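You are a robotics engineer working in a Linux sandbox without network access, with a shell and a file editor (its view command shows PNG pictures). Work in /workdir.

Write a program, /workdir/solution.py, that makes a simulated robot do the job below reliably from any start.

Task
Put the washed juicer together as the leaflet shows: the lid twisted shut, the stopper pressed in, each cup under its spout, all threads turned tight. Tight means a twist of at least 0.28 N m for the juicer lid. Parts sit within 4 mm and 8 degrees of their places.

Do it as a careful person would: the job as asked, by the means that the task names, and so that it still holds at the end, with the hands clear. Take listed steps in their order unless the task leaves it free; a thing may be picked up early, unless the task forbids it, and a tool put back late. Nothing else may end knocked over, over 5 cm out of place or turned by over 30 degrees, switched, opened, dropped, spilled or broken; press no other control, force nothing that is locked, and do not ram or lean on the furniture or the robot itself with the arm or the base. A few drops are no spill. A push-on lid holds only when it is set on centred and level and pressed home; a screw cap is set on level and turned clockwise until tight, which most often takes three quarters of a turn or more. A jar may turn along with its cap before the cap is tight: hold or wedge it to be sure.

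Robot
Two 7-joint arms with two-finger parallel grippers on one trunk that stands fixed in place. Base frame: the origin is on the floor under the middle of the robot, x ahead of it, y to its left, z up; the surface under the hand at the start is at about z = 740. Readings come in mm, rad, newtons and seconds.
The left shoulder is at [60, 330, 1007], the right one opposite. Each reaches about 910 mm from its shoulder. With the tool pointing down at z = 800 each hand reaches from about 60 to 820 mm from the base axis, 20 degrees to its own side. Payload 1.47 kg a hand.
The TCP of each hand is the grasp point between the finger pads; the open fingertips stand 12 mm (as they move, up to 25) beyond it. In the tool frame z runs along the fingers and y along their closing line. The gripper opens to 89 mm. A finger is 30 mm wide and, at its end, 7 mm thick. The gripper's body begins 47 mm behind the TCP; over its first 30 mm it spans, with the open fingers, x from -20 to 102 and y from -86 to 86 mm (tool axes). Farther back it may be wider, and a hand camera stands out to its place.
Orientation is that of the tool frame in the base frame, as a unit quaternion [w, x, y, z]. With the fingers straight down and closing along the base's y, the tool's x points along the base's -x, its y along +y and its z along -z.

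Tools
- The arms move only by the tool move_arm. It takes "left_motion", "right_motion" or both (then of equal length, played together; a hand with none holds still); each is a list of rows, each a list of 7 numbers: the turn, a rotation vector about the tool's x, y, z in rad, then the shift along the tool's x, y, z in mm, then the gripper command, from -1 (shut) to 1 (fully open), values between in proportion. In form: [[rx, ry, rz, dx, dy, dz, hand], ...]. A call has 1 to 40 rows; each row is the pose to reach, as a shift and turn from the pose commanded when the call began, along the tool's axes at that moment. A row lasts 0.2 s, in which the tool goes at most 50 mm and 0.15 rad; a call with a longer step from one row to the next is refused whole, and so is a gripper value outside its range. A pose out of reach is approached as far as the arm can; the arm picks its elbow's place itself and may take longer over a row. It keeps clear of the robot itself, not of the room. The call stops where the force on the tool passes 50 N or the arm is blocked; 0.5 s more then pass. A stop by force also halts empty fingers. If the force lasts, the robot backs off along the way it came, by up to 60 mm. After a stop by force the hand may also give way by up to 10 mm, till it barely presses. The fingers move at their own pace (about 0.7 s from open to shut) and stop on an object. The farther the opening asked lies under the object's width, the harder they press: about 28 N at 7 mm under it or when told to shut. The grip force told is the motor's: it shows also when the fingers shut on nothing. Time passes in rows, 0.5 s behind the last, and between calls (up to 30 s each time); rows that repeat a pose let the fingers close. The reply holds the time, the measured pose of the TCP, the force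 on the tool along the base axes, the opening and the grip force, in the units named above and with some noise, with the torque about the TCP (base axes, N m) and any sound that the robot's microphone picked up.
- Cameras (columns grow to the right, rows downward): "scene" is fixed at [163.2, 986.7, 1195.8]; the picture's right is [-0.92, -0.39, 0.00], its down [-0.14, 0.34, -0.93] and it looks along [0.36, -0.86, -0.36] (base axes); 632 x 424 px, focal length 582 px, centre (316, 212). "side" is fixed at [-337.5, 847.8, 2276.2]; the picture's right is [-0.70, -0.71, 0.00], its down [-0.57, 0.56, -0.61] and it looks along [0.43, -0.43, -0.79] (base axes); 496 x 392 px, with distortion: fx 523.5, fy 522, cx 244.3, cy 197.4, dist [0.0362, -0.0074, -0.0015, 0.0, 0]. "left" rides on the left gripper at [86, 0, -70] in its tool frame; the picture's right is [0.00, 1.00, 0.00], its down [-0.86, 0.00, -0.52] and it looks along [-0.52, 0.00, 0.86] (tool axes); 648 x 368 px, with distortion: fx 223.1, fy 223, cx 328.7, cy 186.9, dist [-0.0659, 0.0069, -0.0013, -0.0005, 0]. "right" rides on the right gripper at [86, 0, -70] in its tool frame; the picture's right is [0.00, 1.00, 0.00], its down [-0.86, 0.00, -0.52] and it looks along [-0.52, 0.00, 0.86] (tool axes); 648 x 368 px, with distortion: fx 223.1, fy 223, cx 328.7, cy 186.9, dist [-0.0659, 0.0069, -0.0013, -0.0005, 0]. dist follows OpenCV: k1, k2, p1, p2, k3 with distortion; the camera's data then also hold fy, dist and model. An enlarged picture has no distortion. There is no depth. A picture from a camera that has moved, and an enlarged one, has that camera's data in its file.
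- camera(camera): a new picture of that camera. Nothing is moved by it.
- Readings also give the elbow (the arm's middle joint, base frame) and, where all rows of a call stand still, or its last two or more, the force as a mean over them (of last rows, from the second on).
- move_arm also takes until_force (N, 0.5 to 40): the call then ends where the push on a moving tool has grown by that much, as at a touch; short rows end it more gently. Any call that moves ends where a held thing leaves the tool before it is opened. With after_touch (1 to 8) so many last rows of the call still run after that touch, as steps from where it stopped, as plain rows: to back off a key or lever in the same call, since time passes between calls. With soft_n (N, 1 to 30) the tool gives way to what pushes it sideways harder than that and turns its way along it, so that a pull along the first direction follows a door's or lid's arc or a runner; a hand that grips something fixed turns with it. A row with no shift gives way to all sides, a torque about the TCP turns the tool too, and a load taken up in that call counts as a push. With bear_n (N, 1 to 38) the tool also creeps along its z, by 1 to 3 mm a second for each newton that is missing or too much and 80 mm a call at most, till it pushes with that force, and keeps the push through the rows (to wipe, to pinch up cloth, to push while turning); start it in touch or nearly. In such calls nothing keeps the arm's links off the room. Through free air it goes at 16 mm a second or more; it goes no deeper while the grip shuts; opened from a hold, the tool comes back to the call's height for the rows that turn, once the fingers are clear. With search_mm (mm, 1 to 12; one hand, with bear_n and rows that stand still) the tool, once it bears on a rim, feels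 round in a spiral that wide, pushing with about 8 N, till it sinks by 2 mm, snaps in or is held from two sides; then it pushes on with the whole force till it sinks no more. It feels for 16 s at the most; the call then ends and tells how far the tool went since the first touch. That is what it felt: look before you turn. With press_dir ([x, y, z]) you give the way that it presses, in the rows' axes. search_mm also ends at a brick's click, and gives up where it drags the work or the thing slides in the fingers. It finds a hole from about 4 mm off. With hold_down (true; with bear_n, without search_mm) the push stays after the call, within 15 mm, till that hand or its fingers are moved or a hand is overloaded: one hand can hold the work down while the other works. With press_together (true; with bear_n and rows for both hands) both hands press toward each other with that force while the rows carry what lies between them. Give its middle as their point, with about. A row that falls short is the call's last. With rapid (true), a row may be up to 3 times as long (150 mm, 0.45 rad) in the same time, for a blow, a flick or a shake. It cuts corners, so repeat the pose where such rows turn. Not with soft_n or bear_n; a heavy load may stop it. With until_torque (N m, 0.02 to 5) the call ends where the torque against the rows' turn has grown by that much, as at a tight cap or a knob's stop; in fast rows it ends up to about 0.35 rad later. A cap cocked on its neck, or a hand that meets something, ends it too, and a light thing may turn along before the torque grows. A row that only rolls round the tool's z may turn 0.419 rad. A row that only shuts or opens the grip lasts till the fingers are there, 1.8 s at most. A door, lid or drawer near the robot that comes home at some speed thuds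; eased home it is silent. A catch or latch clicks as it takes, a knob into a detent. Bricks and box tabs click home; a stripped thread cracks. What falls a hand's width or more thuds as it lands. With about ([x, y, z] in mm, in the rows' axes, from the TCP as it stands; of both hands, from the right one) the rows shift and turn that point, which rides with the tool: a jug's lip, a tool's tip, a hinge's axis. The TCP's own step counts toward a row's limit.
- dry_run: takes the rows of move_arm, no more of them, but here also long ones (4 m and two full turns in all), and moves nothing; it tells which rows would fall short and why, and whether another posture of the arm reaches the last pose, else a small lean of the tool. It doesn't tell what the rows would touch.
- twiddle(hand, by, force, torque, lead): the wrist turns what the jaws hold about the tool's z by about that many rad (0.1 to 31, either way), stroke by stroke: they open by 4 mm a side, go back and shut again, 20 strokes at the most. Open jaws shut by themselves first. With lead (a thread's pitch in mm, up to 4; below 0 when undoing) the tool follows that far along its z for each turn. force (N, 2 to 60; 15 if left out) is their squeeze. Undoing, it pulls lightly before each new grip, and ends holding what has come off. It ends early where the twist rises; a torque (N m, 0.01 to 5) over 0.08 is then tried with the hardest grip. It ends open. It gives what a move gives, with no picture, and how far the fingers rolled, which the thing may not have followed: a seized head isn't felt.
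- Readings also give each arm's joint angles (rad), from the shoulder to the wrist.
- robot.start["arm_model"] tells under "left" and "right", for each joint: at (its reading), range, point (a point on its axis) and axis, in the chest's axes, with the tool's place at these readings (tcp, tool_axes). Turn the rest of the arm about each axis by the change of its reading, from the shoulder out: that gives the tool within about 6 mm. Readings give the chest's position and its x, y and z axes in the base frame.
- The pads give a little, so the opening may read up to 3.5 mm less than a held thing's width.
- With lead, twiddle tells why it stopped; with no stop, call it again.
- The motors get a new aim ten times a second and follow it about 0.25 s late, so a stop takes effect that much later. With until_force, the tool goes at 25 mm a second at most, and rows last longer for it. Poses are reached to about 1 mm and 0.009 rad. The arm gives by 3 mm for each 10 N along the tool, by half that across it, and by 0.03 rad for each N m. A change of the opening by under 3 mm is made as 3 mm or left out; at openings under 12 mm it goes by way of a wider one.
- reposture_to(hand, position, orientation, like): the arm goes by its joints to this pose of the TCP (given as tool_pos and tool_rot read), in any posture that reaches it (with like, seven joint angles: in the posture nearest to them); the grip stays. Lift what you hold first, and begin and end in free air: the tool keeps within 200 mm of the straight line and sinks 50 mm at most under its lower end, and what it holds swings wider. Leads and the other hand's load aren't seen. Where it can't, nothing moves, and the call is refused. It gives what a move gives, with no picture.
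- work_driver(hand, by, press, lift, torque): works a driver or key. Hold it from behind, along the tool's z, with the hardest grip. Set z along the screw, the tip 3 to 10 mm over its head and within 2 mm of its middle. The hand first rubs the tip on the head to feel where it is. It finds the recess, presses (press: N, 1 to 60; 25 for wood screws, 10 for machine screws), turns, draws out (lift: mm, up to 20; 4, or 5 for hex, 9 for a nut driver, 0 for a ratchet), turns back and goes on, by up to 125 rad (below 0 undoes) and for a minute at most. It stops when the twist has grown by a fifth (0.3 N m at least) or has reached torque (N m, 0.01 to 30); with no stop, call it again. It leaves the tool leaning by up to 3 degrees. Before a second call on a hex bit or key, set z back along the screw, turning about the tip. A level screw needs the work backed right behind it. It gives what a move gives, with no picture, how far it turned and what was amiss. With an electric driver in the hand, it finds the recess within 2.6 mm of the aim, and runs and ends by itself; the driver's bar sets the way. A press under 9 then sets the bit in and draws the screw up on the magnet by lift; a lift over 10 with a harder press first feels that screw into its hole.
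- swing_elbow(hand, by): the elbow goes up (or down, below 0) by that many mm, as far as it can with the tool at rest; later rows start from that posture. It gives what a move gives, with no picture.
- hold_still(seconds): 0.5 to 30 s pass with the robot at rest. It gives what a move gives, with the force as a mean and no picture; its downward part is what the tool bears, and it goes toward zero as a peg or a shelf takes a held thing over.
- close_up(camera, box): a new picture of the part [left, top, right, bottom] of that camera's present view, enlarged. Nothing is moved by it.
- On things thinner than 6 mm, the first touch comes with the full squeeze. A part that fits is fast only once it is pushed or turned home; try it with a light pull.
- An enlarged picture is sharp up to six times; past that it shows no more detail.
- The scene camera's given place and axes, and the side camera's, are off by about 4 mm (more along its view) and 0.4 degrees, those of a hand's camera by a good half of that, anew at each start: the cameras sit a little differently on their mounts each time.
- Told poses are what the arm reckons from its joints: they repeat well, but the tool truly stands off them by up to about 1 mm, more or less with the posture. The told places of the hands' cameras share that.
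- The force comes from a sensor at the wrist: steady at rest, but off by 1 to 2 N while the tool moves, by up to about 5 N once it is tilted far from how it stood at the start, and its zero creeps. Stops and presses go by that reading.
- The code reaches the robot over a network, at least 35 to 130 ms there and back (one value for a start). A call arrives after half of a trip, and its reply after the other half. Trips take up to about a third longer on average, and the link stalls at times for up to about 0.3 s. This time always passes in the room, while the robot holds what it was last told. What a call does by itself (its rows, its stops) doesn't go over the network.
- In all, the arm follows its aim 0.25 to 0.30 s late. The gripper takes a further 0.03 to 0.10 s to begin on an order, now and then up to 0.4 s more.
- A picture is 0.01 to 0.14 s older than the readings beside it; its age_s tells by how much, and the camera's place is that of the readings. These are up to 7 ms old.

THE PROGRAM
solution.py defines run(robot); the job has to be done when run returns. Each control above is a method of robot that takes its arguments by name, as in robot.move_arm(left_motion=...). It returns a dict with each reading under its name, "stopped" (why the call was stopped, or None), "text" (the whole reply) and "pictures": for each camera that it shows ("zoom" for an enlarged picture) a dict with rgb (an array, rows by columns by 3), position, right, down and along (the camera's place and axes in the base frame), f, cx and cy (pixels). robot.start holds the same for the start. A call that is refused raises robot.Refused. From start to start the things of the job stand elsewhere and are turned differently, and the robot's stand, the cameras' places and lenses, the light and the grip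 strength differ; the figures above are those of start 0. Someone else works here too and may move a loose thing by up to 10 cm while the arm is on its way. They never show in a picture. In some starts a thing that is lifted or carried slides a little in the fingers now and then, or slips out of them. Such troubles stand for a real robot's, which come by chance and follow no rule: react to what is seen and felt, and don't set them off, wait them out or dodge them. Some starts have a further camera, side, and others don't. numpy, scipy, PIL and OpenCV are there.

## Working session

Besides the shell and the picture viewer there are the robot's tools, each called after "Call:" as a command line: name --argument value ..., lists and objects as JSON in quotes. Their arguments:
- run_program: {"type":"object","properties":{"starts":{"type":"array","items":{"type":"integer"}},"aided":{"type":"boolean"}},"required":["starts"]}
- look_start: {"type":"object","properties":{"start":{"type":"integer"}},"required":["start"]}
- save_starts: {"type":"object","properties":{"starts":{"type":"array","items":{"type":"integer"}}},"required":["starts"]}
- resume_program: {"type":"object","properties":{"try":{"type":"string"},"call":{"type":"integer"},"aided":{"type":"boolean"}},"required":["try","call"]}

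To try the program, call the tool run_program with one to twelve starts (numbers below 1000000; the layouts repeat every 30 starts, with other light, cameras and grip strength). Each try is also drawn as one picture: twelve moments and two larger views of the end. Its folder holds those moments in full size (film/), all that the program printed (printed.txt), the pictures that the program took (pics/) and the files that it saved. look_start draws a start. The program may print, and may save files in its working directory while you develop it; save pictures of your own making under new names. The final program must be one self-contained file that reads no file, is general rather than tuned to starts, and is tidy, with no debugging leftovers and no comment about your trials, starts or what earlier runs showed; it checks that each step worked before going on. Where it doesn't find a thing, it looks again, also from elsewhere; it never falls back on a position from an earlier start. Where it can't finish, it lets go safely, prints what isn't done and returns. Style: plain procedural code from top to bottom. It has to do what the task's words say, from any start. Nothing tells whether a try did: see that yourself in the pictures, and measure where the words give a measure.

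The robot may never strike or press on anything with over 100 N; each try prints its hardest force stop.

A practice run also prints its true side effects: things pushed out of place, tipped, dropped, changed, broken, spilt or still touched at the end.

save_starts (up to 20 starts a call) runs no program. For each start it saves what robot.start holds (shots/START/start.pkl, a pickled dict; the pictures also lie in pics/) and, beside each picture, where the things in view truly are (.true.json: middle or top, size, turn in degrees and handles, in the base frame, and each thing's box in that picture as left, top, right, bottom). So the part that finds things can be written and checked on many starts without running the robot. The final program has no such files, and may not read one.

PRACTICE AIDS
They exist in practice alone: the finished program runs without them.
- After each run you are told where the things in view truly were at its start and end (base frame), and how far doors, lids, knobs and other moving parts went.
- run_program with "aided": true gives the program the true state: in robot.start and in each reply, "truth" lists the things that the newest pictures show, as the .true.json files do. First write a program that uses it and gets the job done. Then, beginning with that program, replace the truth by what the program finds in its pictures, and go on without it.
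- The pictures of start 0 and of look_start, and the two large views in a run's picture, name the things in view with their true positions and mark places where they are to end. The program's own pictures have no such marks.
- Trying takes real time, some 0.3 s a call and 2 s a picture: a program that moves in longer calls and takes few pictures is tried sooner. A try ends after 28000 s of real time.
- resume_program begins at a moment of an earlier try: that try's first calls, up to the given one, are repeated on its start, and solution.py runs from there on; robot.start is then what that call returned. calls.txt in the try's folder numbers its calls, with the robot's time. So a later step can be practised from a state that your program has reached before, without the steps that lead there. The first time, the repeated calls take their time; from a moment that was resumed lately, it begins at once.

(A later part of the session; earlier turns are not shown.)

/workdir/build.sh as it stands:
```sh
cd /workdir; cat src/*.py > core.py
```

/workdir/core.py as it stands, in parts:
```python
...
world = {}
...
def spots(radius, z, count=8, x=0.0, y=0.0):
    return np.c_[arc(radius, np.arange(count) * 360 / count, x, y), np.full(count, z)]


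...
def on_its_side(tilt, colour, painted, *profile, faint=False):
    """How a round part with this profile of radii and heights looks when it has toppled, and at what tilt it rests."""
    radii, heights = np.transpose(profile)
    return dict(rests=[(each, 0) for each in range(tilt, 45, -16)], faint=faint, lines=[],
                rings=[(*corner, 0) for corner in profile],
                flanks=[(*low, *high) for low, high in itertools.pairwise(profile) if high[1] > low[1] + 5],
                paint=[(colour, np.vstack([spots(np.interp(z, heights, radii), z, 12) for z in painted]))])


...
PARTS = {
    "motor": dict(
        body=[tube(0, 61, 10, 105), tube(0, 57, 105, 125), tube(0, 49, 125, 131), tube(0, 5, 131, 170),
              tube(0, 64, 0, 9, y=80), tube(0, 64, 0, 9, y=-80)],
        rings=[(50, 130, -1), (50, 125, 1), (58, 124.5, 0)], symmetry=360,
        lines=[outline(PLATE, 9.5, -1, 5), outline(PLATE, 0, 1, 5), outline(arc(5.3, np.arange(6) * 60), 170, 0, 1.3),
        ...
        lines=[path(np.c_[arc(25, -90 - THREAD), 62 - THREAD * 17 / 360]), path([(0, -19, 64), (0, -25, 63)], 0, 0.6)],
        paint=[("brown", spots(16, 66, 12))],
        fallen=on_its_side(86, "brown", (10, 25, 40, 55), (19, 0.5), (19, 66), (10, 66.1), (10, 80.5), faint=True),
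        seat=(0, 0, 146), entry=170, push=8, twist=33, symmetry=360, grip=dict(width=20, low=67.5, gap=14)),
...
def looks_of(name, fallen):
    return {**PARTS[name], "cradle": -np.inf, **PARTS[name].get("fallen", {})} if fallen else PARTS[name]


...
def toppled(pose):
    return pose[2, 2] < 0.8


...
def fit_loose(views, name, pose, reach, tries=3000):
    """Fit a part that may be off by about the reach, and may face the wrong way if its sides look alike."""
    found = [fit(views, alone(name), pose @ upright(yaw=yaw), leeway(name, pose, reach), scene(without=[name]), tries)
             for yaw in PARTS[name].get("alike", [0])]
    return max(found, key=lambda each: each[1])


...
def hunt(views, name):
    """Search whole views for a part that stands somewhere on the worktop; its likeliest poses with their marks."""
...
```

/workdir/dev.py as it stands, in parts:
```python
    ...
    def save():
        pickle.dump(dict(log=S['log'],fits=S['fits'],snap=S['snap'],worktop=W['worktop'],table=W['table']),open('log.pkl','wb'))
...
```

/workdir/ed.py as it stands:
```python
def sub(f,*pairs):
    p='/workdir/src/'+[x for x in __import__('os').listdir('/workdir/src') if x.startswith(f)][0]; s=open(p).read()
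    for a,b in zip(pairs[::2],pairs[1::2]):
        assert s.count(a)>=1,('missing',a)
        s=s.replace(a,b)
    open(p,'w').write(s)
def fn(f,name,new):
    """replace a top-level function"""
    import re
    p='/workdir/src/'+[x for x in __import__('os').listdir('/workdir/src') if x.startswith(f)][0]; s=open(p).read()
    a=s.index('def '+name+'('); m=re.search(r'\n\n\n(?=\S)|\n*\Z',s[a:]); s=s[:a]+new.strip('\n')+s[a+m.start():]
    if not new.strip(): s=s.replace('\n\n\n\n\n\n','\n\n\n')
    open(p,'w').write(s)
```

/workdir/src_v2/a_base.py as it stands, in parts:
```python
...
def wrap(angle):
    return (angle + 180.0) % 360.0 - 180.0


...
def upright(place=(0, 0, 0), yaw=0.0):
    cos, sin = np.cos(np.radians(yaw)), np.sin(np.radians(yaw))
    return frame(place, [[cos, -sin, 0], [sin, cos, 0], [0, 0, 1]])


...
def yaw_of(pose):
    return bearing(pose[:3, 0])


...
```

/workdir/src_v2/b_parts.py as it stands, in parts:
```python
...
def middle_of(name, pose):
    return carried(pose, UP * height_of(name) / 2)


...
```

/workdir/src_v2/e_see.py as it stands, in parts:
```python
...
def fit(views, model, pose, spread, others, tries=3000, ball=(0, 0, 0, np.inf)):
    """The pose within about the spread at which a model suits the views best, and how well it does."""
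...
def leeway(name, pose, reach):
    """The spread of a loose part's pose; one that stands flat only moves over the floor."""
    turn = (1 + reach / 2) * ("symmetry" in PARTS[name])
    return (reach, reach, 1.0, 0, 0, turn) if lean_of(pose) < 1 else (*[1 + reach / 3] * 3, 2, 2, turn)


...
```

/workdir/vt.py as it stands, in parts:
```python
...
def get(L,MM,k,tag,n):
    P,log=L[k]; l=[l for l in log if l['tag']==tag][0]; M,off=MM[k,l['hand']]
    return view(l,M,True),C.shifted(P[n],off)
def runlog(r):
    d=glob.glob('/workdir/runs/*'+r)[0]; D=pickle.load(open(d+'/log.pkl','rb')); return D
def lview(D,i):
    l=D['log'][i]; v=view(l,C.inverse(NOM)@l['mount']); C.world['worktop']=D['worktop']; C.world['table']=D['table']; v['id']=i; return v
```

View /workdir/runs/040_start121/film.png

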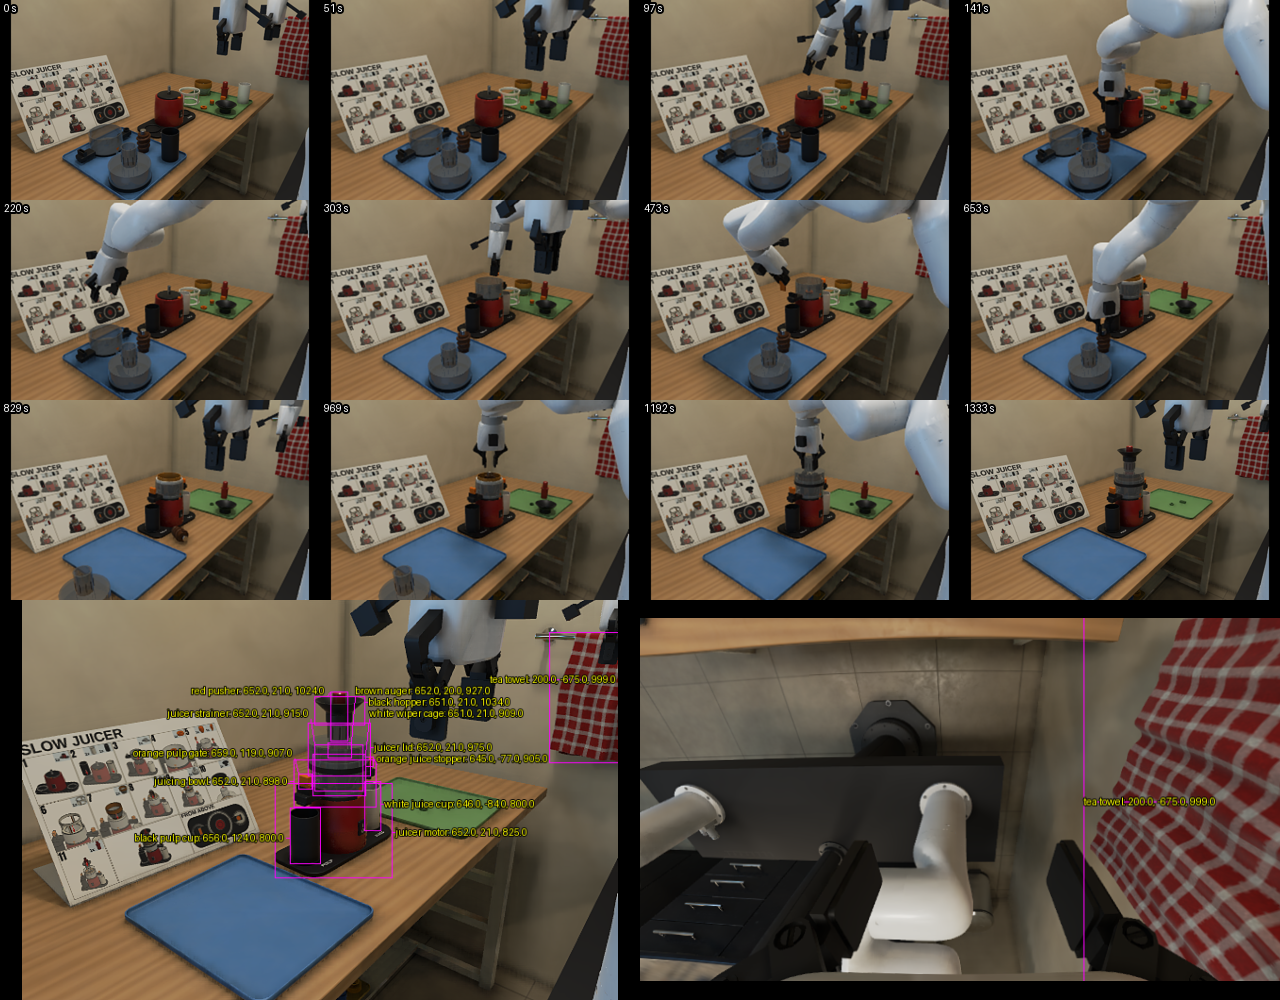

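```bash
cd /workdir; ls runs/040_start121/pics | wc -l; ls runs/040_start121/pics | grep png | tr '\n' ' ' | cut -c1-2500; python - <<'EOF'
for d in ('040_start121','040_start137'):
    L=[l.split() for l in open(f'/workdir/runs/{d}/calls.txt') if l[0].isdigit()]
    s=''.join({'move_arm':'m','hold_still':'h','close_up':'c','reposture_to':'r'}[l[3]] for l in L)
    print()
    for i in range(450,len(s),100): print(i+1,L[i][1],s[i:i+100])
EOF
```

```text
296
000_left.png 000_right.png 000_scene.png 000_side.png 007_zoom.png 011_zoom.png 015_zoom.png 019_zoom.png 025_zoom.png 028_zoom.png 035_zoom.png 039_zoom.png 049_zoom.png 052_zoom.png 056_zoom.png 061_zoom.png 064_zoom.png 076_zoom.png 080_zoom.png 085_zoom.png 089_zoom.png 093_zoom.png 103_zoom.png 106_zoom.png 118_zoom.png 119_zoom.png 120_zoom.png 124_zoom.png 138_zoom.png 139_zoom.png 148_zoom.png 151_zoom.png 161_zoom.png 162_zoom.png 163_zoom.png 167_zoom.png 181_zoom.png 182_zoom.png 192_zoom.png 196_zoom.png 208_zoom.png 209_zoom.png 210_zoom.png 213_zoom.png 238_zoom.png 239_zoom.png 249_zoom.png 252_zoom.png 263_zoom.png 264_zoom.png 265_zoom.png 269_zoom.png 292_zoom.png 293_zoom.png 298_zoom.png 301_zoom.png 324_zoom.png 325_zoom.png 326_zoom.png 330_zoom.png 364_zoom.png 365_zoom.png 377_zoom.png 381_zoom.png 406_zoom.png 407_zoom.png 408_zoom.png 412_zoom.png 431_zoom.png 432_zoom.png 442_zoom.png 447_zoom.png 457_zoom.png 458_zoom.png 459_zoom.png 463_zoom.png 477_zoom.png 478_zoom.png 484_zoom.png 488_zoom.png 499_zoom.png 500_zoom.png 501_zoom.png 504_zoom.png 519_zoom.png 520_zoom.png 528_zoom.png 531_zoom.png 547_zoom.png 550_zoom.png 555_zoom.png 558_zoom.png 566_zoom.png 572_zoom.png 579_zoom.png 584_zoom.png 594_zoom.png 610_zoom.png 617_zoom.png 643_zoom.png 650_zoom.png 665_zoom.png 681_zoom.png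 686_zoom.png 699_zoom.png 700_zoom.png 701_zoom.png 706_zoom.png 731_zoom.png 732_zoom.png 737_zoom.png 738_zoom.png 743_zoom.png 744_zoom.png 755_zoom.png 760_zoom.png 771_zoom.png 772_zoom.png 773_zoom.png 777_zoom.png 799_zoom.png 800_zoom.png 804_zoom.png 805_zoom.png 812_zoom.png 816_zoom.png 827_zoom.png 828_zoom.png 829_zoom.png 833_zoom.png 904_zoom.png 905_zoom.png 913_zoom.png 918_zoom.png 929_zoom.png 930_zoom.png 931_zoom.png 935_zoom.png 950_zoom.png 951_zoom.png 956_zoom.png 961_zoom.png 972_zoom.png 973_zoom.png 974_zoom.png 978_zoom.png 989_zoom.png 990_zoom.png 

451 601.8 rrcccmmcmmmhmmhmmmmrrccrrrrrrrcmrcmmmmmmmrrrmmrrcrrcrrrrcrrcrrrrrmcmrrrrcrrrrrrcmrmcmmmmmmmrmcmmmmmm
551 771.9 rrrmmrrrcmrrrrmcmmmmmmrrrmmmmmrrrmmrrrrrcmrrrrmcmmmmmmmrrrrrrmcmmmmmrrrrmrrrrcmrrrcmmmmmmmrrrrmcccmm
651 915.5 mmcmmmhmmmmhmhmhmhmhmmmrrrccrrrccrrrrccrrrrmmrrrrcmrrmcmmmmmmmrrmcccmmmcmmmhmmmmhmhmhmhmhmmmccrrrccr
751 1073.1 rrrmcmrrcmmmmmmmrrrcccrmmcmhmhhmhmhmhmhmhmmhmhmhmmmhmhmhmhmhmhmhmmhmhmhmhmhmhmhhmhmhmhmhmmmrrrccrrrr
851 1222.2 rrrcmrrmcmmmmmmmrrmcccmmmcmmmhmmhmmmrrrccrrrmcmrrrcmmmmmmmrrrcccmmmcmmmhmmhmmmccmrrrrm

451 567.8 cmmmmmmmrrmcccmmmmcmmmhmmhmhmhmhmhmmmmmccrrrmcmrmcmmmmmmmrrmmrcrrcrrrrcrrcrrrrrcrrrrcrrrrrrcmrcmmmmm
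551 702.9 mmrrcccmrmmcmmmhmhhmhmhmhmhmhmmhmhmhmhmmmhmhmhmhmhmhmmhmhmhmhmhmhhmmrrrccrrrrrrrcmrrmcmmmmmmmrrmcccm
651 847.2 mmcmmhmhmmmrrrccrrrmcmrrrcmmmmmmmrrrrcccmmmcmmmhmmhmmmccmrrrrm
```

```bash
cd /workdir; python - <<'EOF'
from PIL import Image, ImageDraw
ids=[531,579,584,594,610,617,643,650,665,681,699,706,732,738,744,755,760,771,777,800]
W,H=300,230
M=Image.new('RGB',(W*5,H*4))
for k,i in enumerate(ids):
    im=Image.open(f'runs/040_start121/pics/{i:03d}_zoom.png').convert('RGB'); im.thumbnail((W,H))
    ImageDraw.Draw(im).text((3,3),str(i),fill=(255,255,0)); M.paste(im,(k%5*W,k//5*H))
M.save('m.png')
EOF
```

```text
(no output)
```

View /workdir/m.png

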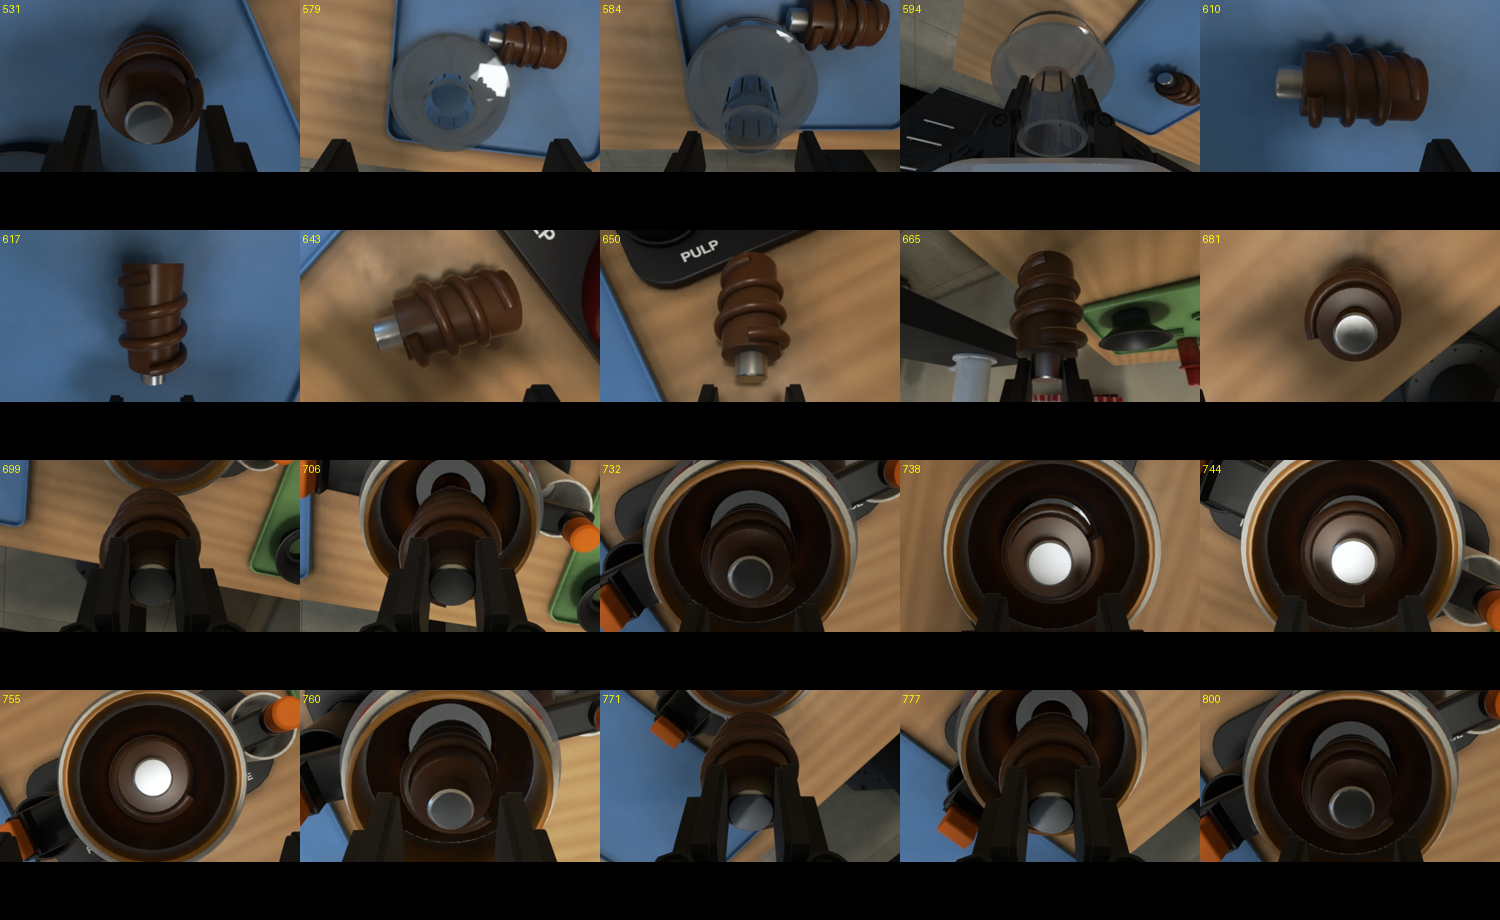

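```bash
cd /workdir; sed -n 1,30p t16.py | cut -c1-220; sed -n 1,25p show.py | cut -c1-200
```

```text
import pickle,glob,numpy as np,itertools,core as C
from scipy.spatial.transform import Rotation as Rot
G=[]
for f in sorted(glob.glob('runs/0[23]*_start*/log.pkl')):
    if f[5:8] in('028','029','024'): continue
    try: D=pickle.load(open(f,'rb'))
    except Exception as e: continue
    fits=[x for x in D['fits'] if x['who']=='check_load']
    for vid,g in itertools.groupby(fits,key=lambda x:x['ids'][-1]):
        g=list(g); n=list(g[0]['model'])[0]; L=D['log'][vid]; T=L['truth'].get(n)
        t=[t for t in L['raw'] or [] if __import__('truthlib').NAMES.get(t['name'])==n]
        if not t: continue
        rows=[]
        for k,x in enumerate(g):
            P=x['F']@x['model'][n]; e=C.middle_of(n,P)-t[0]['centre']
            d=C.inverse(x['pose'])@x['F']; ch=np.r_[d[:3,3],Rot.from_matrix(d[:3,:3]).as_rotvec(degrees=True)]
            tot=C.inverse(g[0]['pose'])@x['F']
            rows.append(dict(mark=x['mark'],err=e,ch=ch,spread=np.array(x['spread']),k=k,wide=x['a']==(15000,),tot=tot[:3,3]))
        G.append(dict(run=f[5:-8],name=n,vid=vid,rows=rows,prior=C.middle_of(n,g[0]['pose']@g[0]['model'][n])-t[0]['centre']))
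pickle.dump(G,open('loadfits.pkl','wb')); print(len(G))
from vt import *
import sys
ims=[]
for a in sys.argv[1:]:
    if 'start' in a: D=runlog(a); continue
    if a[0]=='v': ims.append(overlay(lview(D,int(a[1:])),C.alone('seal'),np.eye(4),txt=a)); continue
    f=D['fits'][int(a)]; v=lview(D,f['ids'][-1])
    e,p=C.features(v,f['model'],f['F'],f['others'],*f['a'][1:2]); s,c=C.likeness(v,e,p,f['F'][None],.8)
    ims.append(overlay(v,f['model'],f['F'],f['others'],txt=f"#{a} {f['who']} m{f['mark']:.2f} s{s[0]:.2f} c{c[0]:.2f} n{len(e)}"))
tools.grid(ims,3 if len(ims)>4 else 2,'m.png')
```

```bash
cd /workdir; cat > t21.py <<'EOF'
from vt import *
import glob,time
rng=np.random.default_rng(1)
for d in sorted(glob.glob('runs/03[256]_start*')):
    D=runlog(d[5:]); 
    F=[f for f in D['fits'] if list(f['model'])==['auger']]
    s=[f for f in F if f['who']=='sight']; c=[f for f in F if f['who']=='check_seat']
    if not s or not c: continue
    f=s[0]; v=lview(D,f['ids'][-1]); T=D['log'][f['ids'][-1]]['truth']['auger']; out=[]
    t=time.time()
    for off in (0,)+tuple(rng.uniform(-180,180,2)):
        P=f['pose']@C.upright(yaw=off)
        r=[C.fit([v],f['model'],P@C.upright(yaw=y),C.leeway('auger',P,7),f['others'],3000) for y in range(0,360,30)]
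        p,m=max(r,key=lambda e:e[1]); out.append('%4.0f(%.2f/%.2f)'%(C.wrap(C.yaw_of(p)-C.yaw_of(T)),m,min(e[1] for e in r)))
    dt=(time.time()-t)/3
    f=c[-1]; v=lview(D,f['ids'][-1]); o2=[]
    for off in (0,45,90,180,-90,-45):
        P=f['pose']@C.upright(yaw=off); p,m=C.fit([v],f['model'],P,f['spread'],f['others'])
        o2.append('%.1f(%.2f)'%(np.linalg.norm(C.middle_of('auger',p)-C.middle_of('auger',P)),m))
    print(d[5:],' '.join(out),'%.1fs |'%dt,' '.join(o2),flush=True)
EOF
timeout 560 python t21.py
```

```text
032_start11   -2(0.67/0.49)   -1(0.66/0.48)    8(0.62/0.49) 1.3s | 1.0(0.51) 3.8(0.49) 4.9(0.44) 0.7(0.39) 0.4(0.41) 1.0(0.49)
032_start13   -2(0.66/0.49)   -2(0.65/0.49)    7(0.63/0.49) 2.2s | 1.8(0.59) 4.0(0.54) 4.8(0.47) 0.9(0.44) 0.7(0.46) 0.5(0.56)
032_start17   -2(0.70/0.52)   -3(0.68/0.50)   -2(0.70/0.50) 1.3s | 1.1(0.56) 3.7(0.54) 3.1(0.45) 1.2(0.44) 0.8(0.43) 0.8(0.53)
032_start22  -28(0.69/0.44)  -30(0.70/0.43)  -31(0.70/0.45) 1.4s | 0.9(0.57) 2.5(0.53) 1.9(0.46) 0.6(0.42) 1.1(0.44) 1.0(0.54)
032_start23   -2(0.69/0.52)   -6(0.64/0.51)    8(0.63/0.50) 1.4s | 1.6(0.59) 2.9(0.54) 4.0(0.48) 1.5(0.44) 1.7(0.45) 1.7(0.52)
032_start24   -1(0.65/0.50)   -1(0.66/0.50)    8(0.62/0.49) 1.4s | 0.5(0.54) 3.0(0.52) 4.3(0.45) 0.3(0.43) 0.5(0.42) 0.9(0.49)
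032_start25   -2(0.66/0.49)   -2(0.66/0.49)    8(0.62/0.50) 2.4s | 1.4(0.53) 2.4(0.51) 2.5(0.42) 1.3(0.41) 1.6(0.41) 1.6(0.51)
032_start26   -8(0.61/0.42)    8(0.66/0.41)   -1(0.68/0.46) 2.1s | 1.2(0.53) 3.6(0.51) 3.2(0.44) 1.1(0.42) 0.5(0.43) 0.7(0.54)
032_start27   -2(0.68/0.50)   -8(0.62/0.50)   -2(0.68/0.51) 2.1s | 0.9(0.57) 2.9(0.54) 3.9(0.49) 0.8(0.43) 0.9(0.45) 1.7(0.50)
032_start28    7(0.66/0.51)   -3(0.69/0.50)    9(0.65/0.50) 1.6s | 2.0(0.56) 4.3(0.53) 5.9(0.47) 1.3(0.43) 1.2(0.46) 1.0(0.55)
032_start29   -1(0.68/0.48)   -1(0.68/0.48)    9(0.65/0.48) 1.5s | 1.3(0.54) 3.2(0.49) 2.4(0.42) 1.5(0.42) 1.6(0.42) 1.0(0.48)
032_start8   14(0.65/0.52)    7(0.67/0.52)    6(0.68/0.52) 1.3s | 1.0(0.57) 3.5(0.53) 4.9(0.48) 0.6(0.43) 1.2(0.45) 0.4(0.52)
035_start11   -2(0.66/0.48)    8(0.61/0.49)   -9(0.62/0.49) 1.3s | 1.4(0.51) 4.3(0.50) 5.7(0.43) 1.2(0.38) 0.7(0.41) 0.5(0.49)
035_start2    7(0.70/0.44)   -3(0.69/0.43)   -4(0.68/0.43) 1.3s | 0.7(0.56) 3.3(0.52) 5.1(0.47) 0.5(0.43) 0.8(0.44) 0.3(0.53)
035_start26    8(0.67/0.43)    8(0.67/0.43)   -0(0.66/0.42) 1.5s | 1.2(0.55) 3.7(0.50) 4.7(0.44) 0.9(0.43) 0.5(0.44) 0.8(0.52)
035_start27   -2(0.68/0.51)   -0(0.68/0.51)    8(0.65/0.51) 1.5s | 0.5(0.55) 2.8(0.54) 4.7(0.47) 0.6(0.42) 1.0(0.44) 0.6(0.51)
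035_start3   -2(0.71/0.52)    8(0.69/0.52)    8(0.69/0.53) 1.3s | 2.0(0.57) 4.7(0.53) 5.5(0.46) 1.9(0.42) 1.9(0.43) 1.5(0.52)
035_start5   -2(0.69/0.52)    7(0.67/0.53)   -2(0.69/0.52) 1.4s | 0.9(0.58) 2.7(0.56) 4.8(0.51) 1.0(0.43) 1.1(0.46) 1.2(0.53)
035_start6   -2(0.68/0.50)    8(0.67/0.51)    7(0.69/0.51) 1.3s | 1.4(0.56) 3.4(0.53) 4.9(0.48) 1.1(0.43) 1.6(0.45) 1.0(0.50)
035_start7   -1(0.66/0.47)    9(0.67/0.49)   -2(0.66/0.46) 1.3s | 1.2(0.55) 3.5(0.50) 3.6(0.44) 1.1(0.42) 1.6(0.43) 0.7(0.51)
035_start9   -2(0.67/0.50)   -3(0.66/0.44)    6(0.65/0.48) 1.3s | 2.0(0.53) 3.9(0.50) 4.7(0.44) 2.1(0.43) 1.7(0.41) 1.8(0.50)
036_start1   -2(0.64/0.46)   -2(0.64/0.47)   -2(0.64/0.46) 1.3s | 0.8(0.50) 2.8(0.47) 5.0(0.43) 0.8(0.38) 1.0(0.40) 0.7(0.48)
```

```bash
cd /workdir; cat > e13.py <<'EOF'
from ed import *
sub('b',
 'faint=faint, lines=[],', 'faint=faint, lines=[], alike=[0],',
 '''        paint=[("brown", spots(16, 66, 12))],
''','''        paint=[("brown", spots(16, 66, 12))], alike=range(0, 360, 30),
''')
sub('e','for yaw in PARTS[name].get("alike", [0])]','for yaw in looks_of(name, toppled(pose)).get("alike", [0])]')
EOF
python e13.py && sh build.sh && awk 'length>120' core.py; diff core.py final_v2.py; cat > t22.py <<'EOF'
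from vt import *
import time
for d in ('035_start1','035_start9','032_start22','032_start8','035_start27'):
    D=runlog(d); ids=[i for i,l in enumerate(D['log']) if l['tag']=='survey'][:4]; V=[lview(D,i) for i in ids]
    C.world['poses']={}; C.world['fitted']={}; C.world['table']=740.
    t=time.time(); r=sorted(C.hunt(V,'auger'),key=lambda e:-e[1]); T=D['log'][ids[-1]]['truth']['auger']
    print(d,'%.1fs'%(time.time()-t),[(round(float(m),2),(p-T)[:2,3].round().tolist(),round(C.wrap(C.yaw_of(p)-C.yaw_of(T)))) for p,m in r[:4]])
EOF
python t22.py
```

```text
167c167
<     return dict(rests=[(each, 0) for each in range(tilt, 45, -16)], faint=faint, lines=[], alike=[0],
---
>     return dict(rests=[(each, 0) for each in range(tilt, 45, -16)], faint=faint, lines=[],
262c262
<         paint=[("brown", spots(16, 66, 12))], alike=range(0, 360, 30),
---
>         paint=[("brown", spots(16, 66, 12))],
1026c1026
<              for yaw in looks_of(name, toppled(pose)).get("alike", [0])]
---
>              for yaw in PARTS[name].get("alike", [0])]
035_start1 3.3s [(0.64, [-4.0, -2.0], -1), (0.53, [-3.0, -1.0], -3), (0.19, [-91.0, -489.0], 50), (0.18, [-81.0, -486.0], -134)]
035_start9 2.0s [(0.64, [2.0, 0.0], -1), (0.43, [1.0, 0.0], -2), (0.23, [223.0, -71.0], 16), (0.2, [-82.0, -487.0], 51)]
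032_start22 2.7s [(0.54, [3.0, 4.0], 1), (0.49, [3.0, 3.0], -1), (0.23, [1.0, -656.0], -147), (0.2, [300.0, -158.0], -154)]
032_start8 2.5s [(0.58, [0.0, 2.0], -8), (0.53, [1.0, 1.0], -2), (0.22, [247.0, -70.0], 64), (0.21, [250.0, -119.0], 149)]
035_start27 2.5s [(0.65, [-1.0, 1.0], -4), (0.54, [1.0, 1.0], -6), (0.18, [-72.0, -491.0], 97), (0.18, [-87.0, -493.0], 15)]
```

```bash
cd /workdir; cp core.py solution.py; cp core.py final_v3.py; rm -rf src_v2; cp -r src src_v3
```

```text
(no output)
```

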